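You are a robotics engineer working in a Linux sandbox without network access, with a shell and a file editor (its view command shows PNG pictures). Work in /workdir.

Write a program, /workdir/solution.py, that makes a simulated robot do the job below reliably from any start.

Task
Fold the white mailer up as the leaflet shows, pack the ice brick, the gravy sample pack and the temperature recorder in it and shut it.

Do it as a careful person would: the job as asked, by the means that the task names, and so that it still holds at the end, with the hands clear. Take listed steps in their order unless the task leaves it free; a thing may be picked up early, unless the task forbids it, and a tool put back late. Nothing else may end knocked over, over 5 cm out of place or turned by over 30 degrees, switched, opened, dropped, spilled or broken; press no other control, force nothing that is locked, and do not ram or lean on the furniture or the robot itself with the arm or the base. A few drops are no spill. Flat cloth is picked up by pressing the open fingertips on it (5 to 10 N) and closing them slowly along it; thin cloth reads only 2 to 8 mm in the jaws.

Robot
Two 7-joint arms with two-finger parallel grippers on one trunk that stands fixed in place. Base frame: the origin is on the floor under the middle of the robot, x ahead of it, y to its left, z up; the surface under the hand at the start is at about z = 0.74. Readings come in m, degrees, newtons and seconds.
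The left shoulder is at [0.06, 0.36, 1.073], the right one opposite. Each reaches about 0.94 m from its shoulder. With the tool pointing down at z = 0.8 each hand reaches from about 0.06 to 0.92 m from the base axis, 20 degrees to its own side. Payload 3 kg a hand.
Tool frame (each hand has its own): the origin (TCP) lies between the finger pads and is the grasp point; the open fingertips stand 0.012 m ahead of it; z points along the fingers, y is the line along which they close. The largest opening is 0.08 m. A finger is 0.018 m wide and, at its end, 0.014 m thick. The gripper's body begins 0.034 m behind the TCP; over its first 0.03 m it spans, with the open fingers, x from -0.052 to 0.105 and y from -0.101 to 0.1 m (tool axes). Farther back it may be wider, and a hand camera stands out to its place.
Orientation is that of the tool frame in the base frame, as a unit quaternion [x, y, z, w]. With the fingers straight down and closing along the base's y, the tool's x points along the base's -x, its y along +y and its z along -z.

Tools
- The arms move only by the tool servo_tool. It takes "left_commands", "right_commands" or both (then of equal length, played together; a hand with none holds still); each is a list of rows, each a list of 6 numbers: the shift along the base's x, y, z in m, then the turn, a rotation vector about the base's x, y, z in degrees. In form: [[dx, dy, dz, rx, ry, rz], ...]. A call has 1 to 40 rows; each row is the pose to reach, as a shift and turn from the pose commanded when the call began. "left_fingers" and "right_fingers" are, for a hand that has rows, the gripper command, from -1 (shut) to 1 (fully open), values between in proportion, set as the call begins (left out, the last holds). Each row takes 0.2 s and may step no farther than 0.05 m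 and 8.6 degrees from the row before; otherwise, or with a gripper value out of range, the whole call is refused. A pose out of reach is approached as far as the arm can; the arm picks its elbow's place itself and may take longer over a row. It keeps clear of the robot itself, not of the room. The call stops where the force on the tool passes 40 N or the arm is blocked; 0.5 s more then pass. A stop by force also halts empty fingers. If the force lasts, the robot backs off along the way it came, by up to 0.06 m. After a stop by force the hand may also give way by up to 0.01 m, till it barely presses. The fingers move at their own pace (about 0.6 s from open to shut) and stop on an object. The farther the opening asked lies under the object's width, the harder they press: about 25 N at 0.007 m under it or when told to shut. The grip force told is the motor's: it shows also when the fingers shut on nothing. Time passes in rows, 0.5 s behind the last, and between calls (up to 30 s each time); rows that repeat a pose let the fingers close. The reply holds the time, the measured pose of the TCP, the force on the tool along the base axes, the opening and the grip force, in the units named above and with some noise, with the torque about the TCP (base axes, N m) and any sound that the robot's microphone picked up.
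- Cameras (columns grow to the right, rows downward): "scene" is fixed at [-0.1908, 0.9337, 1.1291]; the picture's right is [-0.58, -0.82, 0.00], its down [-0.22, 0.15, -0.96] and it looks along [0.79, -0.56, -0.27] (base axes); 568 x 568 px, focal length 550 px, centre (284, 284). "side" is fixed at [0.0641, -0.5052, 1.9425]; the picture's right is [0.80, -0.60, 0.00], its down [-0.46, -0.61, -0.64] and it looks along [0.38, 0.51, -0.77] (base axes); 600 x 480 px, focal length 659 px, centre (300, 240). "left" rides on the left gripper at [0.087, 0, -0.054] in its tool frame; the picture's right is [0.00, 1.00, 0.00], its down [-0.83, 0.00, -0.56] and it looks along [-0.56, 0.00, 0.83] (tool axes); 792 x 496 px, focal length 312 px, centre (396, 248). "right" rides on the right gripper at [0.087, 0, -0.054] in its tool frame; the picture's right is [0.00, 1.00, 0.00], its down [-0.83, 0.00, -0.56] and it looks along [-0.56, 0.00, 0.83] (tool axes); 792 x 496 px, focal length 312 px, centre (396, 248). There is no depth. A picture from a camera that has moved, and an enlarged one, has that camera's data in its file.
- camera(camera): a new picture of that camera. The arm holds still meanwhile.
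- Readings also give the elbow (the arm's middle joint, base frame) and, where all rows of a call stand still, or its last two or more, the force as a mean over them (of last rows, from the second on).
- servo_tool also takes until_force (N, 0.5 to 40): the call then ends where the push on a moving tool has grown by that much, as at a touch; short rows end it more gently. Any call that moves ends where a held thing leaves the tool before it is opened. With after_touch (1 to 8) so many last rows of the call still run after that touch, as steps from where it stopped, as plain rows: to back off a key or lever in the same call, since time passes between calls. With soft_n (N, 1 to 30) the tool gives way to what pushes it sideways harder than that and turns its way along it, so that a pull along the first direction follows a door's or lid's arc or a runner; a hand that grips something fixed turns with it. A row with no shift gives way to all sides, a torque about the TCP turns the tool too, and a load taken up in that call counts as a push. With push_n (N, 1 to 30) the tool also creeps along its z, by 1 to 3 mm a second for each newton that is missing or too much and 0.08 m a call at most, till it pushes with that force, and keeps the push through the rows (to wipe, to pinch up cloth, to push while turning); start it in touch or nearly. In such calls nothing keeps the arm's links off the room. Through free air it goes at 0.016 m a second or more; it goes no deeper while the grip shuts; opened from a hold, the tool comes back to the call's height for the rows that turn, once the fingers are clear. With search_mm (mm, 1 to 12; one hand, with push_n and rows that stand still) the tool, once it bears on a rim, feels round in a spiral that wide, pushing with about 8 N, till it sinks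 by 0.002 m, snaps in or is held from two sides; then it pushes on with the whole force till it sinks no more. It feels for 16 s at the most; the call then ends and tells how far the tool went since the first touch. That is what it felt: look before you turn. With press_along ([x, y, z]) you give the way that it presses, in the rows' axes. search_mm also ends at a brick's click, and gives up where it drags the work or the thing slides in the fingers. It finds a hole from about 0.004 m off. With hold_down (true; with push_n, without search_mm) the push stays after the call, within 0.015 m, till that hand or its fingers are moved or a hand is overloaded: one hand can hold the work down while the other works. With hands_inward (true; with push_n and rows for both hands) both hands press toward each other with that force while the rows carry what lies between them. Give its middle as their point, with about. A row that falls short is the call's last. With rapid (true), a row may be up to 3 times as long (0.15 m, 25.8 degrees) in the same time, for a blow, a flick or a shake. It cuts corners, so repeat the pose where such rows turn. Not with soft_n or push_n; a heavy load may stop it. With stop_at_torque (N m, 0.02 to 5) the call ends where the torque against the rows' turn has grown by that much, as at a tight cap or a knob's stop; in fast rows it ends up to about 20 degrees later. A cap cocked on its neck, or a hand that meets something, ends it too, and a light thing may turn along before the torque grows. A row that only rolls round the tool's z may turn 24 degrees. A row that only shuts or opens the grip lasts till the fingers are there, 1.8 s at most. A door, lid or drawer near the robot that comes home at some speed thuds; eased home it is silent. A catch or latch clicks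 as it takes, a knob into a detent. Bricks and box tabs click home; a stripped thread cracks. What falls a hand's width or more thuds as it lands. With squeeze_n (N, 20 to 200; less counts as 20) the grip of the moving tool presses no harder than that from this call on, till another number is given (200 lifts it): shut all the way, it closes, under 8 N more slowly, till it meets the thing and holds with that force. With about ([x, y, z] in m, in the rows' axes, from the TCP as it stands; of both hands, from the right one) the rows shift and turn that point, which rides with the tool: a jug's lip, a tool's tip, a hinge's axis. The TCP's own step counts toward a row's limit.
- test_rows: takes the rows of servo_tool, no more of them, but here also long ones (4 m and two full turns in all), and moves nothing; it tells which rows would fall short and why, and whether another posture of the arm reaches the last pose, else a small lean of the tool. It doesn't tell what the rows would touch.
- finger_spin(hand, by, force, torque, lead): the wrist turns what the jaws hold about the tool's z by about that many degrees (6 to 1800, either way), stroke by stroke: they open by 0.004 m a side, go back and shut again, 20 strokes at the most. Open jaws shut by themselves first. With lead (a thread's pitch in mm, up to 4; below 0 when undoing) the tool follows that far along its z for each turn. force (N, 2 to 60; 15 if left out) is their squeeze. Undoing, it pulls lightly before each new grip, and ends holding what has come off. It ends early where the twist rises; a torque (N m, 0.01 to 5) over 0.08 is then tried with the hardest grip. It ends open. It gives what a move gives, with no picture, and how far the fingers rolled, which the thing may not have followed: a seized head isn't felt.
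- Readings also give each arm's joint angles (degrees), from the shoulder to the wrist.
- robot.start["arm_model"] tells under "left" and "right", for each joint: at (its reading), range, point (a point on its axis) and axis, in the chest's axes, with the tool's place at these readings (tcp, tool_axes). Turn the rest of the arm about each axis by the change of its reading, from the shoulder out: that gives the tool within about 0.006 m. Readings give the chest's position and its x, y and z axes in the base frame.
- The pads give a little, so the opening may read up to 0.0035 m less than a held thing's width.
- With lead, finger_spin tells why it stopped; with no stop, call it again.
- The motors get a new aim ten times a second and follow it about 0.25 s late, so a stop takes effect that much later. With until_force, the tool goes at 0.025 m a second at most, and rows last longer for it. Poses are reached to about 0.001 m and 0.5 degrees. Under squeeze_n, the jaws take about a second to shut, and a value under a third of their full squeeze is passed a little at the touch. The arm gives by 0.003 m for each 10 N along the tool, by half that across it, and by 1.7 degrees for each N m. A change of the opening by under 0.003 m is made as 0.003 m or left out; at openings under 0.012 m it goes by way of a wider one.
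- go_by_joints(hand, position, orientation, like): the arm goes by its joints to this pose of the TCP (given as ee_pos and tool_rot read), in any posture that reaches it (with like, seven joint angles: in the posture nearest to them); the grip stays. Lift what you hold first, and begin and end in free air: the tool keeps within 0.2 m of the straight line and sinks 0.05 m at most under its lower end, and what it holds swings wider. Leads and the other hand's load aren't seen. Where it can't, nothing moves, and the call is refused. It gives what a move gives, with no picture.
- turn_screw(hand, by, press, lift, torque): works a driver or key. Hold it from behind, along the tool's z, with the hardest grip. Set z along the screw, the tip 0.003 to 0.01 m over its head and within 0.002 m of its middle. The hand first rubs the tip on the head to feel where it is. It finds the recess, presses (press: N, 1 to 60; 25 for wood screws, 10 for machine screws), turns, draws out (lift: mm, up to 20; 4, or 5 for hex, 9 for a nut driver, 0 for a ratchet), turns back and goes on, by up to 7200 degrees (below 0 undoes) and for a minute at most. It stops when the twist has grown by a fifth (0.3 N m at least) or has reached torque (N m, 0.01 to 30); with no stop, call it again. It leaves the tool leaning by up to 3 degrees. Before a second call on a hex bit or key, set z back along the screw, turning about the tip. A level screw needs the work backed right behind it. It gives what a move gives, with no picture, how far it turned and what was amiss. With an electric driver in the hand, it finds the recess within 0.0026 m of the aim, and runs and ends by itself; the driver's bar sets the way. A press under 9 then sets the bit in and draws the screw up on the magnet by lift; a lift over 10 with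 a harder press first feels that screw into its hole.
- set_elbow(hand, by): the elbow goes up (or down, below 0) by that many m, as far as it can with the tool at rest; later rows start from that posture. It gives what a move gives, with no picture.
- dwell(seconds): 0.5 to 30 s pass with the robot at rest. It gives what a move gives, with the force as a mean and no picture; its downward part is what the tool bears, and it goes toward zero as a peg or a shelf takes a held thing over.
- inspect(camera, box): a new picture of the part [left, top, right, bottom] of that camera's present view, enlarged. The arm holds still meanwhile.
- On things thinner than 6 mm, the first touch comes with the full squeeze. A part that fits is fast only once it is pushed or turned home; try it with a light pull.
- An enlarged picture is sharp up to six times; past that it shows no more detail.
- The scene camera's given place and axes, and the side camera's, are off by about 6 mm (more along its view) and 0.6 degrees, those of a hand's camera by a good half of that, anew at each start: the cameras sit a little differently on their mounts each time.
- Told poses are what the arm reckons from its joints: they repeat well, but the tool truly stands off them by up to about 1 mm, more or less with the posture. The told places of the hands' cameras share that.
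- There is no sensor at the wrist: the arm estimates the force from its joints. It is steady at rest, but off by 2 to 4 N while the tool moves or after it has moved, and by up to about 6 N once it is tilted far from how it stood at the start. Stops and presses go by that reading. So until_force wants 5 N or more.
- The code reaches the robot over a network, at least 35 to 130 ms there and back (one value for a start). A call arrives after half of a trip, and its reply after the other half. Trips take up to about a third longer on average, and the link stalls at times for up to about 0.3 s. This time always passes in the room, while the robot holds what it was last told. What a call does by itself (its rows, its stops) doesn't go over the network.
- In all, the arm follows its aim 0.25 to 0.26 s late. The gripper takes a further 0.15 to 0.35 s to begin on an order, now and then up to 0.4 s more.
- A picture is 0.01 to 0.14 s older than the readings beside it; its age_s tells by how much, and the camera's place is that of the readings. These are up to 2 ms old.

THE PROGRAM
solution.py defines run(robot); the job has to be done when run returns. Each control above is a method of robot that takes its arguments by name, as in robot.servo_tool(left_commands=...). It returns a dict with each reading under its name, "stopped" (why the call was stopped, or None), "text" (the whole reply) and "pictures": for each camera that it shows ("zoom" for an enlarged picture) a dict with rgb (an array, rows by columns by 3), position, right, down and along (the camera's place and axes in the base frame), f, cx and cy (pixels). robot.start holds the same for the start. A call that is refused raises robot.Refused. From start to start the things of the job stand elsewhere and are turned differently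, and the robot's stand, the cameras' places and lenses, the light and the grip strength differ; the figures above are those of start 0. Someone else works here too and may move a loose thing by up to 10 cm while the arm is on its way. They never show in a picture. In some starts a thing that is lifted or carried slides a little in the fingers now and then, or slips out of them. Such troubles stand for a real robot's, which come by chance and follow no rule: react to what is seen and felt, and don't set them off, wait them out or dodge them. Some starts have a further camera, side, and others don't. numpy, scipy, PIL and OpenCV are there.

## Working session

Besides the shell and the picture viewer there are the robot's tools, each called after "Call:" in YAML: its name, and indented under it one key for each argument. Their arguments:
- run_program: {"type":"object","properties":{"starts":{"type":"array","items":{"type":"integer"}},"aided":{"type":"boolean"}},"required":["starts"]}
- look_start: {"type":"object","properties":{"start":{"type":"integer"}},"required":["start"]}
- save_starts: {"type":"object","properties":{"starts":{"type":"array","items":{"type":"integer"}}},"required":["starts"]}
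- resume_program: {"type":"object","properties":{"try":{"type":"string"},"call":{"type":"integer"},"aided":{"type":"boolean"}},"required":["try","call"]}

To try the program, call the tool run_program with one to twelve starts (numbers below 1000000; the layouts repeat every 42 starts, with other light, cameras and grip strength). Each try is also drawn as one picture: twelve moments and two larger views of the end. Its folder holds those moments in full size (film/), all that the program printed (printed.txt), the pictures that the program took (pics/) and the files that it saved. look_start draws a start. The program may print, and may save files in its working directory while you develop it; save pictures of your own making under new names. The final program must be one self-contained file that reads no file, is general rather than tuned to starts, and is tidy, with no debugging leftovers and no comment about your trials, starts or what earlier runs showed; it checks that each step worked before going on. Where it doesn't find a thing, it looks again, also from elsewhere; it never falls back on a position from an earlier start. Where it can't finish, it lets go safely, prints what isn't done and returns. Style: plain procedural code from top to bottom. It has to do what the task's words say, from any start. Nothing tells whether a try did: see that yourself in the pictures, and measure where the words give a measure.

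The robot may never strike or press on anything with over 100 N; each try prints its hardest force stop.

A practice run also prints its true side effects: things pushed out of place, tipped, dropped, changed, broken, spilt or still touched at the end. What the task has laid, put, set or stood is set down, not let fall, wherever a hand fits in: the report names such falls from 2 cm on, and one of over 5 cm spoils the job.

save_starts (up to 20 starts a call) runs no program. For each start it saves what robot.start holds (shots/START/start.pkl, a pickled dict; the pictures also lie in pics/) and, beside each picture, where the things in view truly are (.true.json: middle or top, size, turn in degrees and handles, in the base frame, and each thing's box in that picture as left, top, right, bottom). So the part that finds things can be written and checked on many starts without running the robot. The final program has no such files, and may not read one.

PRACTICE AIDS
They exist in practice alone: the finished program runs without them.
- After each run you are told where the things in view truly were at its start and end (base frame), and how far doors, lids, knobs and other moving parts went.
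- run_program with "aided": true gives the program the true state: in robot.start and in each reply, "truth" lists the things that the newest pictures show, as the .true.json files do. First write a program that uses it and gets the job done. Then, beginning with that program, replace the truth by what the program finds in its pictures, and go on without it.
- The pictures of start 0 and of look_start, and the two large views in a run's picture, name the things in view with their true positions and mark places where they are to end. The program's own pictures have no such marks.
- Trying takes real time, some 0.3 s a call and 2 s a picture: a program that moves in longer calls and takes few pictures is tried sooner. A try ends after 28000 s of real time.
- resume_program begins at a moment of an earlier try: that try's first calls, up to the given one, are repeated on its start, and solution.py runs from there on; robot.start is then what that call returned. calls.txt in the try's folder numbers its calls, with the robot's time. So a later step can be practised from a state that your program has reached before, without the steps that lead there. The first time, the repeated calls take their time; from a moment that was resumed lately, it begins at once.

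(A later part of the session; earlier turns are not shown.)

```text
truly, parts that move: white mailer front wall turns from 90 (shut) to 0 (open) degrees: 0 at the start, 0 to 108.3 on the way, 88.9 at the end; white mailer left outer wall turns from 90 (shut) to 0 (open) degrees: -0 at the start, -0.8 to 90.4 on the way, 89.6 at the end; white mailer back wall turns from 90 (shut) to 0 (open) degrees: -0 at the start, -0 to 153.6 on the way, 89.4 at the end; white mailer left front ear turns from 90 (shut) to 0 (open) degrees: -0 at the start, -0 to 147.6 on the way, 89.5 at the end; white mailer right outer wall turns from 90 (shut) to 0 (open) degrees: -0 at the start, -3.2 to 90.4 on the way, 89.6 at the end; white mailer left wall top turns from 90 (shut) to 0 (open) degrees: 0 at the start, -0.4 to 99.6 on the way, 87.6 at the end; white mailer right front ear turns from 90 (shut) to 0 (open) degrees: -0 at the start, -0 to 142.7 on the way, 89.5 at the end; white mailer left back ear turns from 90 (shut) to 0 (open) degrees: 0 at the start, -49.8 to 138.4 on the way, 89.5 at the end
Setback: stopped in row 6 (right hand): the held thing left the tool; the commanded pose is now the measured one
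Setback: the fingers met something over the ice brick
Setback: the fingers met something over the ice brick
Setback: the fingers met something over the ice brick
Setback: the fingers met something over the ice brick
Stopped: five attempts failed. Not done: packing the ice brick, packing the gravy sample pack, packing the temperature recorder, settling the contents, the tuck flap, the right wing, the left wing, shutting the lid.

start 136: the program ran to its end; ended at 1209 s after 478 calls; force stops 0; side effects: none; picture: runs/106_start136/film.png
truly, at the start (base frame, m): white mailer middle [0.626, 0.175, 0.741], turned -52.0 degrees; ice brick middle [0.56, -0.026, 0.748], turned 167.0 degrees; white mailer inside top [0.629, 0.177, 0.743], turned -52.0 degrees; gravy sample pack middle [0.547, -0.136, 0.748], turned 18.0 degrees; temperature recorder middle [0.837, -0.057, 0.748], turned 33.0 degrees; white mailer left back ear middle [0.625, 0.327, 0.741], turned to 0.0 degrees (shut 90.0, open 0.0); white mailer left wall top middle [0.522, 0.31, 0.741], turned to 0.0 degrees (shut 90.0, open 0.0); white mailer left outer wall middle [0.545, 0.28, 0.741], turned to -0.0 degrees (shut 90.0, open 0.0); white mailer left inner wall middle [0.499, 0.339, 0.741], turned to 0.0 degrees (shut 90.0, open 0.0); white mailer left lid wing middle [0.704, 0.378, 0.741], turned to 0.0 degrees (shut 90.0, open 0.0); white mailer left front ear middle [0.479, 0.214, 0.741], turned to -0.0 degrees (shut 90.0, open 0.0); white mailer back wall middle [0.7, 0.232, 0.741], turned to -0.0 degrees (shut 90.0, open 0.0); white mailer lid middle [0.773, 0.288, 0.741], turned to -0.0 degrees (shut 90.0, open 0.0); white mailer front wall middle [0.553, 0.118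, 0.741], turned to 0.0 degrees (shut 90.0, open 0.0); white mailer right front ear middle [0.628, 0.023, 0.741], turned to -0.0 degrees (shut 90.0, open 0.0); white mailer right inner wall middle [0.754, 0.01, 0.741], turned to 0.0 degrees (shut 90.0, open 0.0)
truly, at the end (base frame, m): white mailer middle [0.553, 0.082, 0.741], turned -90.0 degrees; ice brick middle [0.555, 0.11, 0.751], turned -180.0 degrees; white mailer inside top [0.557, 0.082, 0.743], turned -90.0 degrees; gravy sample pack middle [0.555, 0.054, 0.751], turned 0.0 degrees; temperature recorder middle [0.557, 0.081, 0.768], turned 1.0 degrees; white mailer left wall top middle [0.553, 0.177, 0.811], turned to 88.6 degrees (shut 90.0, open 0.0); white mailer left front ear middle [0.52, 0.177, 0.775], turned to 89.5 degrees (shut 90.0, open 0.0); white mailer left outer wall middle [0.553, 0.181, 0.776], turned to 89.6 degrees (shut 90.0, open 0.0); white mailer left lid wing middle [0.554, 0.168, 0.782], turned to 92.6 degrees (shut 90.0, open 0.0); white mailer left inner wall middle [0.553, 0.173, 0.777], turned to 90.8 degrees (shut 90.0, open 0.0); white mailer left back ear middle [0.585, 0.177, 0.774], turned to 89.5 degrees (shut 90.0, open 0.0); white mailer lid middle [0.553, 0.082, 0.808], turned to 91.3 degrees (shut 90.0, open 0.0); white mailer front wall middle [0.493, 0.082, 0.776], turned to 89.4 degrees (shut 90.0, open 0.0); white mailer tuck flap middle [0.496, 0.082, 0.775], turned to 88.3 degrees (shut 90.0, open 0.0)
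truly, parts that move: white mailer left back ear turns from 90 (shut) to 0 (open) degrees: 0 at the start, -53.5 to 136.5 on the way, 89.5 at the end; white mailer left wall top turns from 90 (shut) to 0 (open) degrees: 0 at the start, -0.4 to 99.7 on the way, 88.6 at the end; white mailer left outer wall turns from 90 (shut) to 0 (open) degrees: -0 at the start, -0.7 to 90.4 on the way, 89.6 at the end; white mailer left inner wall turns from 90 (shut) to 0 (open) degrees: 0 at the start, 0 to 106.7 on the way, 90.8 at the end; white mailer left lid wing turns from 90 (shut) to 0 (open) degrees: 0 at the start, 0 to 155.2 on the way, 92.6 at the end; white mailer left front ear turns from 90 (shut) to 0 (open) degrees: -0 at the start, -0 to 145.9 on the way, 89.5 at the end; white mailer back wall turns from 90 (shut) to 0 (open) degrees: -0 at the start, -0 to 154.6 on the way, 91 at the end; white mailer lid turns from 90 (shut) to 0 (open) degrees: -0 at the start, -1.4 to 91.3 on the way, 91.3 at the end
Setback: the gravy sample pack is not in the fingers
The mailer is folded, packed and shut.

start 147: the program ran to its end; ended at 1299 s after 503 calls; force stops 1, the hardest at 40 N; side effects: none; picture: runs/106_start147/film.png
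truly, at the start (base frame, m): white mailer middle [0.606, 0.255, 0.741], turned -21.0 degrees; ice brick middle [0.488, -0.186, 0.748], turned 129.0 degrees; white mailer inside top [0.608, 0.259, 0.743], turned -21.0 degrees; gravy sample pack middle [0.716, -0.161, 0.748], turned 120.0 degrees; temperature recorder middle [0.575, 0.041, 0.748], turned 62.0 degrees; white mailer left wall top middle [0.447, 0.317, 0.741], turned to -0.0 degrees (shut 90.0, open 0.0); white mailer left inner wall middle [0.413, 0.331, 0.741], turned to -0.0 degrees (shut 90.0, open 0.0); white mailer left outer wall middle [0.483, 0.303, 0.741], turned to -0.0 degrees (shut 90.0, open 0.0); white mailer left back ear middle [0.527, 0.385, 0.741], turned to 0.0 degrees (shut 90.0, open 0.0); white mailer left front ear middle [0.46, 0.213, 0.741], turned to -0.0 degrees (shut 90.0, open 0.0); white mailer left lid wing middle [0.569, 0.469, 0.741], turned to 0.0 degrees (shut 90.0, open 0.0); white mailer back wall middle [0.641, 0.342, 0.741], turned to -0.0 degrees (shut 90.0, open 0.0); white mailer front wall middle [0.572, 0.168, 0.741], turned to 0.0 degrees (shut 90.0, open 0.0); white mailer lid middle [0.674, 0.428, 0.741], turned to -0.0 degrees (shut 90.0, open 0.0); white mailer right front ear middle [0.686, 0.125, 0.741], turned to -0.0 degrees (shut 90.0, open 0.0); white mailer right outer wall middle [0.73, 0.206, 0.741], turned to -0.0 degrees (shut 90.0, open 0.0)
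truly, at the end (base frame, m): white mailer middle [0.549, 0.083, 0.741], turned -90.0 degrees; ice brick middle [0.55, 0.112, 0.751], turned -180.0 degrees; white mailer inside top [0.553, 0.083, 0.743], turned -90.0 degrees; gravy sample pack middle [0.552, 0.056, 0.751], turned -1.0 degrees; temperature recorder middle [0.552, 0.085, 0.768], turned -1.0 degrees; white mailer left wall top middle [0.549, 0.178, 0.811], turned to 86.2 degrees (shut 90.0, open 0.0); white mailer left front ear middle [0.516, 0.179, 0.775], turned to 89.5 degrees (shut 90.0, open 0.0); white mailer left outer wall middle [0.549, 0.182, 0.776], turned to 89.6 degrees (shut 90.0, open 0.0); white mailer left inner wall middle [0.549, 0.175, 0.777], turned to 93.2 degrees (shut 90.0, open 0.0); white mailer left lid wing middle [0.55, 0.169, 0.783], turned to 92.9 degrees (shut 90.0, open 0.0); white mailer left back ear middle [0.581, 0.178, 0.774], turned to 89.5 degrees (shut 90.0, open 0.0); white mailer lid middle [0.549, 0.083, 0.808], turned to 91.4 degrees (shut 90.0, open 0.0); white mailer front wall middle [0.489, 0.084, 0.776], turned to 89.4 degrees (shut 90.0, open 0.0); white mailer tuck flap middle [0.492, 0.084, 0.775], turned to 88.3 degrees (shut 90.0, open 0.0); white mailer back wall middle [0.607, 0.083, 0.776], turned to 91.0 degrees (shut 90.0, open 0.0)
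truly, parts that move: white mailer left wall top turns from 90 (shut) to 0 (open) degrees: -0 at the start, -0.4 to 99.7 on the way, 86.2 at the end; white mailer left inner wall turns from 90 (shut) to 0 (open) degrees: -0 at the start, -0 to 110.7 on the way, 93.2 at the end; white mailer left outer wall turns from 90 (shut) to 0 (open) degrees: -0 at the start, -0.8 to 90.5 on the way, 89.6 at the end; white mailer left back ear turns from 90 (shut) to 0 (open) degrees: 0 at the start, -57.7 to 139.3 on the way, 89.5 at the end; white mailer left front ear turns from 90 (shut) to 0 (open) degrees: -0 at the start, -0 to 146.7 on the way, 89.5 at the end; white mailer left lid wing turns from 90 (shut) to 0 (open) degrees: 0 at the start, 0 to 156.2 on the way, 92.9 at the end; white mailer back wall turns from 90 (shut) to 0 (open) degrees: -0 at the start, -0 to 155.9 on the way, 91 at the end; white mailer front wall turns from 90 (shut) to 0 (open) degrees: 0 at the start, 0 to 107.6 on the way, 89.4 at the end
Setback: stopped in row 7 (right hand): the held thing left the tool; the commanded pose is now the measured one
Setback: stopped in row 19 (right hand): the force on the tool passed its limit at 40 N (the readings are from after the stop); the commanded pose is now the measured one
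The mailer is folded, packed and shut.

start 148: the program ran to its end; ended at 1232 s after 473 calls; force stops 0; side effects: none; picture: runs/106_start148/film.png
truly, at the start (base frame, m): white mailer middle [0.444, 0.19, 0.741], turned -123.0 degrees; ice brick middle [0.504, -0.32, 0.748], turned 0.0 degrees; white mailer inside top [0.447, 0.187, 0.743], turned -123.0 degrees; gravy sample pack middle [0.341, -0.143, 0.748], turned 160.0 degrees; temperature recorder middle [0.498, -0.167, 0.748], turned 106.0 degrees; white mailer left outer wall middle [0.516, 0.301, 0.741], turned to -0.0 degrees (shut 90.0, open 0.0); white mailer back wall middle [0.522, 0.139, 0.741], turned to -0.0 degrees (shut 90.0, open 0.0); white mailer left back ear middle [0.587, 0.241, 0.741], turned to 0.0 degrees (shut 90.0, open 0.0); white mailer left wall top middle [0.537, 0.333, 0.741], turned to 0.0 degrees (shut 90.0, open 0.0); white mailer front wall middle [0.366, 0.241, 0.741], turned to 0.0 degrees (shut 90.0, open 0.0); white mailer left front ear middle [0.433, 0.342, 0.741], turned to -0.0 degrees (shut 90.0, open 0.0); white mailer left inner wall middle [0.557, 0.364, 0.741], turned to 0.0 degrees (shut 90.0, open 0.0); white mailer lid middle [0.599, 0.089, 0.741], turned to -0.0 degrees (shut 90.0, open 0.0); white mailer left lid wing middle [0.661, 0.183, 0.741], turned to 0.0 degrees (shut 90.0, open 0.0); white mailer right outer wall middle [0.371, 0.078, 0.741], turned to -0.0 degrees (shut 90.0, open 0.0); white mailer right back ear middle [0.455, 0.038, 0.741], turned to 0.0 degrees (shut 90.0, open 0.0)
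truly, at the end (base frame, m): white mailer middle [0.478, 0.084, 0.741], turned -91.0 degrees; ice brick middle [0.48, 0.112, 0.751], turned 1.0 degrees; white mailer inside top [0.482, 0.084, 0.743], turned -91.0 degrees; gravy sample pack middle [0.479, 0.058, 0.751], turned 178.0 degrees; temperature recorder middle [0.481, 0.086, 0.768], turned -1.0 degrees; white mailer left wall top middle [0.48, 0.179, 0.811], turned to 89.0 degrees (shut 90.0, open 0.0); white mailer left outer wall middle [0.48, 0.182, 0.776], turned to 89.6 degrees (shut 90.0, open 0.0); white mailer left front ear middle [0.447, 0.179, 0.775], turned to 89.5 degrees (shut 90.0, open 0.0); white mailer left lid wing middle [0.481, 0.169, 0.783], turned to 92.8 degrees (shut 90.0, open 0.0); white mailer left inner wall middle [0.479, 0.175, 0.777], turned to 90.4 degrees (shut 90.0, open 0.0); white mailer left back ear middle [0.512, 0.178, 0.774], turned to 89.5 degrees (shut 90.0, open 0.0); leaflet middle [0.805, 0.357, 0.873], turned -85.0 degrees; white mailer lid middle [0.478, 0.084, 0.808], turned to 91.3 degrees (shut 90.0, open 0.0); white mailer front wall middle [0.418, 0.085, 0.776], turned to 89.3 degrees (shut 90.0, open 0.0); white mailer tuck flap middle [0.421, 0.085, 0.775], turned to 88.3 degrees (shut 90.0, open 0.0); white mailer back wall middle [0.536, 0.083, 0.776], turned to 91.0 degrees (shut 90.0, open 0.0)
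truly, parts that move: white mailer left outer wall turns from 90 (shut) to 0 (open) degrees: -0 at the start, -0.8 to 90.4 on the way, 89.6 at the end; white mailer back wall turns from 90 (shut) to 0 (open) degrees: -0 at the start, -0 to 156 on the way, 91 at the end; white mailer left back ear turns from 90 (shut) to 0 (open) degrees: 0 at the start, -58 to 137.6 on the way, 89.5 at the end; white mailer left wall top turns from 90 (shut) to 0 (open) degrees: 0 at the start, -0.5 to 99.7 on the way, 89 at the end; white mailer front wall turns from 90 (shut) to 0 (open) degrees: 0 at the start, 0 to 109.2 on the way, 89.3 at the end; white mailer left front ear turns from 90 (shut) to 0 (open) degrees: -0 at the start, -0 to 144.9 on the way, 89.5 at the end; white mailer left inner wall turns from 90 (shut) to 0 (open) degrees: 0 at the start, 0 to 107.4 on the way, 90.4 at the end; white mailer lid turns from 90 (shut) to 0 (open) degrees: -0 at the start, -1.3 to 91.3 on the way, 91.3 at the end
The mailer is folded, packed and shut.

start 154: the program ran to its end; ended at 1239 s after 480 calls; force stops 0; side effects: none; picture: runs/106_start154/film.png
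truly, at the start (base frame, m): white mailer middle [0.494, 0.209, 0.741], turned -126.0 degrees; ice brick middle [0.754, -0.099, 0.748], turned -96.0 degrees; white mailer inside top [0.498, 0.206, 0.743], turned -126.0 degrees; gravy sample pack middle [0.426, -0.065, 0.748], turned 113.0 degrees; temperature recorder middle [0.534, -0.162, 0.748], turned 104.0 degrees; white mailer left outer wall middle [0.573, 0.316, 0.741], turned to -0.0 degrees (shut 90.0, open 0.0); white mailer back wall middle [0.57, 0.153, 0.741], turned to -0.0 degrees (shut 90.0, open 0.0); white mailer front wall middle [0.419, 0.264, 0.741], turned to 0.0 degrees (shut 90.0, open 0.0); white mailer left back ear middle [0.641, 0.252, 0.741], turned to 0.0 degrees (shut 90.0, open 0.0); white mailer left front ear middle [0.492, 0.361, 0.741], turned to -0.0 degrees (shut 90.0, open 0.0); white mailer left wall top middle [0.596, 0.346, 0.741], turned to 0.0 degrees (shut 90.0, open 0.0); white mailer right lid wing middle [0.577, 0.008, 0.741], turned to 0.0 degrees (shut 90.0, open 0.0); white mailer left inner wall middle [0.618, 0.376, 0.741], turned to 0.0 degrees (shut 90.0, open 0.0); white mailer right outer wall middle [0.415, 0.102, 0.741], turned to -0.0 degrees (shut 90.0, open 0.0); white mailer lid middle [0.644, 0.099, 0.741], turned to -0.0 degrees (shut 90.0, open 0.0); white mailer right back ear middle [0.496, 0.056, 0.741], turned to 0.0 degrees (shut 90.0, open 0.0)
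truly, at the end (base frame, m): white mailer middle [0.551, 0.081, 0.741], turned -91.0 degrees; ice brick middle [0.553, 0.11, 0.751], turned 179.0 degrees; white mailer inside top [0.555, 0.081, 0.743], turned -91.0 degrees; gravy sample pack middle [0.554, 0.052, 0.751], turned -1.0 degrees; temperature recorder middle [0.556, 0.083, 0.768], turned -1.0 degrees; white mailer left wall top middle [0.552, 0.176, 0.811], turned to 88.8 degrees (shut 90.0, open 0.0); white mailer left front ear middle [0.519, 0.176, 0.775], turned to 89.5 degrees (shut 90.0, open 0.0); white mailer left outer wall middle [0.552, 0.179, 0.776], turned to 89.6 degrees (shut 90.0, open 0.0); white mailer left lid wing middle [0.553, 0.166, 0.782], turned to 92.6 degrees (shut 90.0, open 0.0); white mailer left inner wall middle [0.551, 0.172, 0.777], turned to 90.6 degrees (shut 90.0, open 0.0); white mailer left back ear middle [0.584, 0.175, 0.774], turned to 89.5 degrees (shut 90.0, open 0.0); white mailer lid middle [0.551, 0.081, 0.808], turned to 91.3 degrees (shut 90.0, open 0.0); white mailer front wall middle [0.491, 0.081, 0.776], turned to 89.3 degrees (shut 90.0, open 0.0); white mailer tuck flap middle [0.494, 0.081, 0.775], turned to 88.4 degrees (shut 90.0, open 0.0)
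truly, parts that move: white mailer left outer wall turns from 90 (shut) to 0 (open) degrees: -0 at the start, -0.8 to 90.4 on the way, 89.6 at the end; white mailer back wall turns from 90 (shut) to 0 (open) degrees: -0 at the start, -0 to 154.9 on the way, 91 at the end; white mailer front wall turns from 90 (shut) to 0 (open) degrees: 0 at the start, 0 to 108.4 on the way, 89.3 at the end; white mailer left back ear turns from 90 (shut) to 0 (open) degrees: 0 at the start, -54.5 to 137.5 on the way, 89.5 at the end; white mailer left front ear turns from 90 (shut) to 0 (open) degrees: -0 at the start, -0 to 143.9 on the way, 89.5 at the end; white mailer left wall top turns from 90 (shut) to 0 (open) degrees: 0 at the start, -0.5 to 99.6 on the way, 88.8 at the end; white mailer right lid wing turns from 90 (shut) to 0 (open) degrees: 0 at the start, -3.3 to 157.6 on the way, 94.2 at the end; white mailer left inner wall turns from 90 (shut) to 0 (open) degrees: 0 at the start, 0 to 106.4 on the way, 90.6 at the end
The mailer is folded, packed and shut.

start 155: the program ran to its end; ended at 1163 s after 457 calls; force stops 0; side effects: none; picture: runs/106_start155/film.png
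truly, at the start (base frame, m): white mailer middle [0.568, 0.082, 0.741], turned -109.0 degrees; ice brick middle [0.561, -0.286, 0.748], turned 135.0 degrees; white mailer inside top [0.571, 0.081, 0.743], turned -109.0 degrees; gravy sample pack middle [0.814, -0.179, 0.748], turned 63.0 degrees; temperature recorder middle [0.7, -0.241, 0.748], turned -93.0 degrees; white mailer front wall middle [0.479, 0.113, 0.741], turned to 0.0 degrees (shut 90.0, open 0.0); white mailer left front ear middle [0.52, 0.227, 0.741], turned to -0.0 degrees (shut 90.0, open 0.0); white mailer left outer wall middle [0.611, 0.208, 0.741], turned to -0.0 degrees (shut 90.0, open 0.0); white mailer right front ear middle [0.441, -0.002, 0.741], turned to -0.0 degrees (shut 90.0, open 0.0); white mailer right inner wall middle [0.5, -0.115, 0.741], turned to 0.0 degrees (shut 90.0, open 0.0); white mailer back wall middle [0.656, 0.052, 0.741], turned to -0.0 degrees (shut 90.0, open 0.0); white mailer right outer wall middle [0.524, -0.044, 0.741], turned to -0.0 degrees (shut 90.0, open 0.0); white mailer left wall top middle [0.623, 0.244, 0.741], turned to 0.0 degrees (shut 90.0, open 0.0); white mailer right wall top middle [0.512, -0.079, 0.741], turned to 0.0 degrees (shut 90.0, open 0.0); white mailer left back ear middle [0.694, 0.167, 0.741], turned to 0.0 degrees (shut 90.0, open 0.0); white mailer left inner wall middle [0.635, 0.279, 0.741], turned to 0.0 degrees (shut 90.0, open 0.0)
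truly, at the end (base frame, m): white mailer middle [0.552, 0.083, 0.741], turned -90.0 degrees; ice brick middle [0.554, 0.113, 0.751], turned 179.0 degrees; white mailer inside top [0.556, 0.083, 0.743], turned -90.0 degrees; gravy sample pack middle [0.553, 0.056, 0.751], turned 0.0 degrees; temperature recorder middle [0.555, 0.084, 0.768], turned 179.0 degrees; white mailer left wall top middle [0.552, 0.178, 0.811], turned to 88.6 degrees (shut 90.0, open 0.0); white mailer left front ear middle [0.519, 0.178, 0.775], turned to 89.5 degrees (shut 90.0, open 0.0); white mailer left outer wall middle [0.552, 0.181, 0.776], turned to 89.6 degrees (shut 90.0, open 0.0); white mailer left lid wing middle [0.554, 0.17, 0.782], turned to 89.2 degrees (shut 90.0, open 0.0); white mailer left inner wall middle [0.552, 0.174, 0.777], turned to 90.8 degrees (shut 90.0, open 0.0); white mailer left back ear middle [0.584, 0.178, 0.774], turned to 89.5 degrees (shut 90.0, open 0.0); white mailer lid middle [0.553, 0.083, 0.808], turned to 91.4 degrees (shut 90.0, open 0.0); white mailer front wall middle [0.493, 0.083, 0.776], turned to 89.4 degrees (shut 90.0, open 0.0); white mailer tuck flap middle [0.496, 0.083, 0.775], turned to 88.3 degrees (shut 90.0, open 0.0)
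truly, parts that move: white mailer front wall turns from 90 (shut) to 0 (open) degrees: 0 at the start, 0 to 109 on the way, 89.4 at the end; white mailer left front ear turns from 90 (shut) to 0 (open) degrees: -0 at the start, -0 to 144.4 on the way, 89.5 at the end; white mailer left outer wall turns from 90 (shut) to 0 (open) degrees: -0 at the start, -0.5 to 90.4 on the way, 89.6 at the end; white mailer right front ear turns from 90 (shut) to 0 (open) degrees: -0 at the start, -0 to 149.6 on the way, 89.5 at the end; white mailer right inner wall turns from 90 (shut) to 0 (open) degrees: 0 at the start, 0 to 110.3 on the way, 92.6 at the end; white mailer back wall turns from 90 (shut) to 0 (open) degrees: -0 at the start, -0 to 155.6 on the way, 90.9 at the end; white mailer right outer wall turns from 90 (shut) to 0 (open) degrees: -0 at the start, -3.7 to 90.4 on the way, 89.6 at the end; white mailer left wall top turns from 90 (shut) to 0 (open) degrees: 0 at the start, -0.4 to 99.7 on the way, 88.6 at the end
The mailer is folded, packed and shut.

start 164: the program ran to its end; ended at 1280 s after 496 calls; force stops 0; side effects: none; picture: runs/106_start164/film.png
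truly, at the start (base frame, m): white mailer middle [0.556, 0.127, 0.741], turned -124.0 degrees; ice brick middle [0.527, -0.306, 0.748], turned 66.0 degrees; white mailer inside top [0.559, 0.125, 0.743], turned -124.0 degrees; gravy sample pack middle [0.485, -0.174, 0.748], turned 41.0 degrees; temperature recorder middle [0.675, -0.276, 0.748], turned 126.0 degrees; white mailer front wall middle [0.478, 0.179, 0.741], turned to 0.0 degrees (shut 90.0, open 0.0); white mailer back wall middle [0.633, 0.075, 0.741], turned to -0.0 degrees (shut 90.0, open 0.0); white mailer right outer wall middle [0.481, 0.017, 0.741], turned to -0.0 degrees (shut 90.0, open 0.0); white mailer right front ear middle [0.411, 0.078, 0.741], turned to -0.0 degrees (shut 90.0, open 0.0); white mailer left outer wall middle [0.63, 0.238, 0.741], turned to -0.0 degrees (shut 90.0, open 0.0); white mailer left front ear middle [0.547, 0.279, 0.741], turned to -0.0 degrees (shut 90.0, open 0.0); white mailer right back ear middle [0.564, -0.025, 0.741], turned to 0.0 degrees (shut 90.0, open 0.0); white mailer right wall top middle [0.46, -0.015, 0.741], turned to 0.0 degrees (shut 90.0, open 0.0); white mailer left back ear middle [0.7, 0.176, 0.741], turned to 0.0 degrees (shut 90.0, open 0.0); white mailer left wall top middle [0.651, 0.269, 0.741], turned to 0.0 degrees (shut 90.0, open 0.0); white mailer right inner wall middle [0.439, -0.046, 0.741], turned to 0.0 degrees (shut 90.0, open 0.0)
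truly, at the end (base frame, m): white mailer middle [0.554, 0.082, 0.741], turned -91.0 degrees; ice brick middle [0.556, 0.11, 0.751], turned 0.0 degrees; white mailer inside top [0.558, 0.082, 0.743], turned -91.0 degrees; gravy sample pack middle [0.554, 0.056, 0.751], turned -2.0 degrees; temperature recorder middle [0.557, 0.083, 0.768], turned 179.0 degrees; white mailer left wall top middle [0.555, 0.177, 0.811], turned to 88.6 degrees (shut 90.0, open 0.0); white mailer left front ear middle [0.522, 0.178, 0.775], turned to 89.5 degrees (shut 90.0, open 0.0); white mailer left outer wall middle [0.555, 0.18, 0.776], turned to 89.6 degrees (shut 90.0, open 0.0); white mailer left lid wing middle [0.557, 0.168, 0.782], turned to 92.5 degrees (shut 90.0, open 0.0); white mailer left inner wall middle [0.555, 0.173, 0.777], turned to 90.8 degrees (shut 90.0, open 0.0); white mailer left back ear middle [0.587, 0.176, 0.774], turned to 89.5 degrees (shut 90.0, open 0.0); white mailer lid middle [0.554, 0.082, 0.808], turned to 91.5 degrees (shut 90.0, open 0.0); white mailer front wall middle [0.494, 0.083, 0.776], turned to 89.4 degrees (shut 90.0, open 0.0); white mailer tuck flap middle [0.497, 0.083, 0.775], turned to 88.1 degrees (shut 90.0, open 0.0)
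truly, parts that move: white mailer front wall turns from 90 (shut) to 0 (open) degrees: 0 at the start, 0 to 108.2 on the way, 89.4 at the end; white mailer back wall turns from 90 (shut) to 0 (open) degrees: -0 at the start, -0 to 156.2 on the way, 90.8 at the end; white mailer right outer wall turns from 90 (shut) to 0 (open) degrees: -0 at the start, -2.6 to 90.4 on the way, 89.6 at the end; white mailer right front ear turns from 90 (shut) to 0 (open) degrees: -0 at the start, -0 to 143.9 on the way, 89.5 at the end; white mailer left outer wall turns from 90 (shut) to 0 (open) degrees: -0 at the start, -0.6 to 90.3 on the way, 89.6 at the end; white mailer left front ear turns from 90 (shut) to 0 (open) degrees: -0 at the start, -0 to 146.6 on the way, 89.5 at the end; white mailer right back ear turns from 90 (shut) to 0 (open) degrees: 0 at the start, -58.7 to 135.6 on the way, 89.5 at the end; white mailer right wall top turns from 90 (shut) to 0 (open) degrees: 0 at the start, 0 to 99.5 on the way, 86.4 at the end
The mailer is folded, packed and shut.

start 127: the program ran to its end; ended at 1283 s after 485 calls; force stops 0; side effects: none; picture: runs/106_start127/film.png
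truly, at the start (base frame, m): white mailer middle [0.435, 0.2, 0.741], turned -102.0 degrees; ice brick middle [0.402, -0.209, 0.748], turned -109.0 degrees; white mailer inside top [0.439, 0.199, 0.743], turned -102.0 degrees; gravy sample pack middle [0.566, -0.284, 0.748], turned 21.0 degrees; temperature recorder middle [0.577, -0.107, 0.748], turned -46.0 degrees; white mailer back wall middle [0.527, 0.18, 0.741], turned to -0.0 degrees (shut 90.0, open 0.0); white mailer right back ear middle [0.5, 0.062, 0.741], turned to 0.0 degrees (shut 90.0, open 0.0); white mailer right outer wall middle [0.408, 0.07, 0.741], turned to -0.0 degrees (shut 90.0, open 0.0); white mailer lid middle [0.617, 0.161, 0.741], turned to -0.0 degrees (shut 90.0, open 0.0); white mailer left back ear middle [0.55, 0.299, 0.741], turned to 0.0 degrees (shut 90.0, open 0.0); white mailer right lid wing middle [0.593, 0.051, 0.741], turned to 0.0 degrees (shut 90.0, open 0.0); white mailer front wall middle [0.344, 0.219, 0.741], turned to 0.0 degrees (shut 90.0, open 0.0); white mailer right wall top middle [0.4, 0.033, 0.741], turned to 0.0 degrees (shut 90.0, open 0.0); white mailer left outer wall middle [0.463, 0.33, 0.741], turned to -0.0 degrees (shut 90.0, open 0.0); white mailer right front ear middle [0.32, 0.1, 0.741], turned to -0.0 degrees (shut 90.0, open 0.0); white mailer left lid wing middle [0.64, 0.272, 0.741], turned to 0.0 degrees (shut 90.0, open 0.0)
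truly, at the end (base frame, m): white mailer middle [0.532, 0.082, 0.741], turned -89.0 degrees; ice brick middle [0.534, 0.11, 0.751], turned -179.0 degrees; white mailer inside top [0.536, 0.082, 0.743], turned -89.0 degrees; gravy sample pack middle [0.535, 0.054, 0.751], turned 1.0 degrees; temperature recorder middle [0.536, 0.082, 0.768], turned 0.0 degrees; white mailer left wall top middle [0.531, 0.178, 0.811], turned to 89.0 degrees (shut 90.0, open 0.0); white mailer left front ear middle [0.498, 0.177, 0.775], turned to 89.5 degrees (shut 90.0, open 0.0); white mailer left outer wall middle [0.531, 0.181, 0.776], turned to 89.6 degrees (shut 90.0, open 0.0); white mailer left lid wing middle [0.532, 0.169, 0.782], turned to 89.8 degrees (shut 90.0, open 0.0); white mailer left inner wall middle [0.531, 0.174, 0.777], turned to 90.4 degrees (shut 90.0, open 0.0); white mailer left back ear middle [0.563, 0.178, 0.774], turned to 89.5 degrees (shut 90.0, open 0.0); white mailer lid middle [0.532, 0.082, 0.808], turned to 91.4 degrees (shut 90.0, open 0.0); white mailer front wall middle [0.472, 0.082, 0.776], turned to 89.4 degrees (shut 90.0, open 0.0); white mailer tuck flap middle [0.475, 0.082, 0.775], turned to 88.2 degrees (shut 90.0, open 0.0); leaflet middle [0.858, 0.461, 0.873], turned -93.0 degrees; white mailer back wall middle [0.59, 0.083, 0.776], turned to 90.9 degrees (shut 90.0, open 0.0)
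truly, parts that move: white mailer back wall turns from 90 (shut) to 0 (open) degrees: -0 at the start, -0 to 155 on the way, 90.9 at the end; white mailer right back ear turns from 90 (shut) to 0 (open) degrees: 0 at the start, -54.7 to 135.4 on the way, 89.5 at the end; white mailer right outer wall turns from 90 (shut) to 0 (open) degrees: -0 at the start, -3.8 to 90.4 on the way, 89.6 at the end; white mailer lid turns from 90 (shut) to 0 (open) degrees: -0 at the start, -1.4 to 91.4 on the way, 91.4 at the end; white mailer left back ear turns from 90 (shut) to 0 (open) degrees: 0 at the start, -54.7 to 140.1 on the way, 89.5 at the end; white mailer right lid wing turns from 90 (shut) to 0 (open) degrees: 0 at the start, -6.1 to 158.3 on the way, 94.2 at the end; white mailer front wall turns from 90 (shut) to 0 (open) degrees: 0 at the start, 0 to 108.1 on the way, 89.4 at the end; white mailer right wall top turns from 90 (shut) to 0 (open) degrees: 0 at the start, 0 to 99.5 on the way, 87.7 at the end
Setback: the fingers met something over the temperature recorder
The mailer is folded, packed and shut.

start 143: the program ran to its end; ended at 1174 s after 465 calls; force stops 0; side effects: none; picture: runs/106_start143/film.png
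truly, at the start (base frame, m): white mailer middle [0.561, 0.145, 0.741], turned -100.0 degrees; ice brick middle [0.391, -0.159, 0.748], turned 107.0 degrees; white mailer inside top [0.565, 0.144, 0.743], turned -100.0 degrees; gravy sample pack middle [0.539, -0.188, 0.748], turned 69.0 degrees; temperature recorder middle [0.7, -0.154, 0.748], turned -15.0 degrees; white mailer left outer wall middle [0.583, 0.276, 0.741], turned to -0.0 degrees (shut 90.0, open 0.0); white mailer right inner wall middle [0.525, -0.06, 0.741], turned to 0.0 degrees (shut 90.0, open 0.0); white mailer left wall top middle [0.59, 0.313, 0.741], turned to 0.0 degrees (shut 90.0, open 0.0); white mailer left front ear middle [0.491, 0.28, 0.741], turned to -0.0 degrees (shut 90.0, open 0.0); white mailer left inner wall middle [0.596, 0.35, 0.741], turned to 0.0 degrees (shut 90.0, open 0.0); white mailer left back ear middle [0.672, 0.248, 0.741], turned to 0.0 degrees (shut 90.0, open 0.0); white mailer right wall top middle [0.532, -0.024, 0.741], turned to 0.0 degrees (shut 90.0, open 0.0); white mailer front wall middle [0.469, 0.161, 0.741], turned to 0.0 degrees (shut 90.0, open 0.0); white mailer back wall middle [0.653, 0.129, 0.741], turned to -0.0 degrees (shut 90.0, open 0.0); white mailer right outer wall middle [0.538, 0.014, 0.741], turned to -0.0 degrees (shut 90.0, open 0.0); white mailer right back ear middle [0.631, 0.009, 0.741], turned to 0.0 degrees (shut 90.0, open 0.0)
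truly, at the end (base frame, m): white mailer middle [0.526, 0.084, 0.741], turned -92.0 degrees; ice brick middle [0.529, 0.111, 0.751], turned 0.0 degrees; white mailer inside top [0.53, 0.083, 0.743], turned -92.0 degrees; gravy sample pack middle [0.528, 0.056, 0.751], turned -2.0 degrees; temperature recorder middle [0.529, 0.083, 0.768], turned -2.0 degrees; white mailer left wall top middle [0.528, 0.179, 0.811], turned to 88.6 degrees (shut 90.0, open 0.0); white mailer left front ear middle [0.495, 0.18, 0.775], turned to 89.5 degrees (shut 90.0, open 0.0); white mailer left outer wall middle [0.528, 0.182, 0.776], turned to 89.6 degrees (shut 90.0, open 0.0); white mailer left inner wall middle [0.528, 0.175, 0.777], turned to 90.8 degrees (shut 90.0, open 0.0); white mailer left lid wing middle [0.529, 0.168, 0.783], turned to 95.3 degrees (shut 90.0, open 0.0); white mailer left back ear middle [0.56, 0.178, 0.774], turned to 89.5 degrees (shut 90.0, open 0.0); white mailer lid middle [0.526, 0.084, 0.808], turned to 91.3 degrees (shut 90.0, open 0.0); white mailer front wall middle [0.466, 0.085, 0.776], turned to 89.4 degrees (shut 90.0, open 0.0); white mailer tuck flap middle [0.469, 0.085, 0.775], turned to 88.3 degrees (shut 90.0, open 0.0); white mailer back wall middle [0.584, 0.082, 0.776], turned to 91.0 degrees (shut 90.0, open 0.0)
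truly, parts that move: white mailer left outer wall turns from 90 (shut) to 0 (open) degrees: -0 at the start, -0.4 to 90.4 on the way, 89.6 at the end; white mailer right inner wall turns from 90 (shut) to 0 (open) degrees: 0 at the start, 0 to 110.1 on the way, 91.3 at the end; white mailer left wall top turns from 90 (shut) to 0 (open) degrees: 0 at the start, -0.5 to 99.7 on the way, 88.6 at the end; white mailer left front ear turns from 90 (shut) to 0 (open) degrees: -0 at the start, -0 to 147.3 on the way, 89.5 at the end; white mailer left inner wall turns from 90 (shut) to 0 (open) degrees: 0 at the start, 0 to 106.9 on the way, 90.8 at the end; white mailer left back ear turns from 90 (shut) to 0 (open) degrees: 0 at the start, -54.9 to 139.1 on the way, 89.5 at the end; white mailer right wall top turns from 90 (shut) to 0 (open) degrees: 0 at the start, 0 to 99.3 on the way, 88.1 at the end; white mailer front wall turns from 90 (shut) to 0 (open) degrees: 0 at the start, 0 to 108.5 on the way, 89.4 at the end
The mailer is folded, packed and shut.

start 156: the program ran to its end; ended at 1194 s after 470 calls; force stops 0; side effects: none; picture: runs/106_start156/film.png
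truly, at the start (base frame, m): white mailer middle [0.514, 0.239, 0.741], turned -97.0 degrees; ice brick middle [0.39, -0.01, 0.748], turned -83.0 degrees; white mailer inside top [0.518, 0.238, 0.743], turned -97.0 degrees; gravy sample pack middle [0.616, -0.147, 0.748], turned -16.0 degrees; temperature recorder middle [0.618, -0.02, 0.748], turned -166.0 degrees; white mailer front wall middle [0.422, 0.25, 0.741], turned to 0.0 degrees (shut 90.0, open 0.0); white mailer left front ear middle [0.438, 0.371, 0.741], turned to -0.0 degrees (shut 90.0, open 0.0); white mailer left outer wall middle [0.531, 0.371, 0.741], turned to -0.0 degrees (shut 90.0, open 0.0); white mailer left wall top middle [0.536, 0.408, 0.741], turned to 0.0 degrees (shut 90.0, open 0.0); white mailer right front ear middle [0.408, 0.13, 0.741], turned to -0.0 degrees (shut 90.0, open 0.0); white mailer back wall middle [0.607, 0.227, 0.741], turned to -0.0 degrees (shut 90.0, open 0.0); white mailer right inner wall middle [0.489, 0.032, 0.741], turned to 0.0 degrees (shut 90.0, open 0.0); white mailer left back ear middle [0.621, 0.348, 0.741], turned to 0.0 degrees (shut 90.0, open 0.0); white mailer left inner wall middle [0.54, 0.445, 0.741], turned to 0.0 degrees (shut 90.0, open 0.0); white mailer right outer wall middle [0.498, 0.107, 0.741], turned to -0.0 degrees (shut 90.0, open 0.0); white mailer right wall top middle [0.493, 0.069, 0.741], turned to 0.0 degrees (shut 90.0, open 0.0)
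truly, at the end (base frame, m): white mailer middle [0.552, 0.081, 0.741], turned -90.0 degrees; ice brick middle [0.555, 0.109, 0.751], turned 180.0 degrees; white mailer inside top [0.556, 0.081, 0.743], turned -90.0 degrees; gravy sample pack middle [0.555, 0.053, 0.751], turned -1.0 degrees; temperature recorder middle [0.556, 0.081, 0.768], turned 180.0 degrees; white mailer left wall top middle [0.553, 0.176, 0.811], turned to 88.5 degrees (shut 90.0, open 0.0); white mailer left front ear middle [0.52, 0.177, 0.775], turned to 89.5 degrees (shut 90.0, open 0.0); white mailer left outer wall middle [0.553, 0.18, 0.776], turned to 89.6 degrees (shut 90.0, open 0.0); white mailer left lid wing middle [0.554, 0.167, 0.782], turned to 92.3 degrees (shut 90.0, open 0.0); white mailer left inner wall middle [0.553, 0.173, 0.777], turned to 90.9 degrees (shut 90.0, open 0.0); white mailer left back ear middle [0.585, 0.176, 0.774], turned to 89.5 degrees (shut 90.0, open 0.0); white mailer lid middle [0.553, 0.081, 0.808], turned to 91.5 degrees (shut 90.0, open 0.0); white mailer front wall middle [0.493, 0.082, 0.776], turned to 89.4 degrees (shut 90.0, open 0.0); white mailer tuck flap middle [0.496, 0.082, 0.775], turned to 88.1 degrees (shut 90.0, open 0.0)
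truly, parts that move: white mailer front wall turns from 90 (shut) to 0 (open) degrees: 0 at the start, 0 to 108.4 on the way, 89.4 at the end; white mailer left front ear turns from 90 (shut) to 0 (open) degrees: -0 at the start, -0 to 144.5 on the way, 89.5 at the end; white mailer left outer wall turns from 90 (shut) to 0 (open) degrees: -0 at the start, -0.7 to 90.4 on the way, 89.6 at the end; white mailer left wall top turns from 90 (shut) to 0 (open) degrees: 0 at the start, -0.5 to 99.6 on the way, 88.5 at the end; white mailer right front ear turns from 90 (shut) to 0 (open) degrees: -0 at the start, -0 to 142.5 on the way, 89.5 at the end; white mailer back wall turns from 90 (shut) to 0 (open) degrees: -0 at the start, -0 to 154.2 on the way, 90.8 at the end; white mailer right inner wall turns from 90 (shut) to 0 (open) degrees: 0 at the start, 0 to 109.6 on the way, 92.9 at the end; white mailer left back ear turns from 90 (shut) to 0 (open) degrees: 0 at the start, -52 to 138.3 on the way, 89.5 at the end
The mailer is folded, packed and shut.
```

```bash
cd /workdir; ls runs/106_start128/pics | grep png | tail -14 | tr '\n' ' '; python3 - <<'E'
from PIL import Image, ImageDraw
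import glob
fs=sorted(glob.glob('runs/106_start128/pics/*_right.png'))[-10:]
fs=[fs[i] for i in (0,1,2,3,5,8)]
W=Image.new('RGB',(528*3,331*2+260))
for i,f in enumerate(fs):
    im=Image.open(f).convert('RGB').resize((528,331),Image.LANCZOS)
    ImageDraw.Draw(im).text((5,5),f[-13:],fill='red')
    W.paste(im,((i%3)*528,(i//3)*331))
for i,s in enumerate([132,135,136,147,148,154,155,164,127,143,156]):
    f=sorted(glob.glob(f'runs/106_start{s}/pics/*_right.png'))[-1]
    im=Image.open(f).convert('RGB').crop((335,170,479,360)).resize((144,190),Image.LANCZOS)
    ImageDraw.Draw(im).text((5,5),str(s),fill='red'); W.paste(im,(i*144,662))
W.crop((0,0,1584,852)).save('/tmp/m90.png')
E
```

```text
373_left.png 379_left.png 385_right.png 387_right.png 403_right.png 405_right.png 407_right.png 419_right.png 421_right.png 432_right.png 434_right.png 446_right.png 448_right.png 459_right.png 
```

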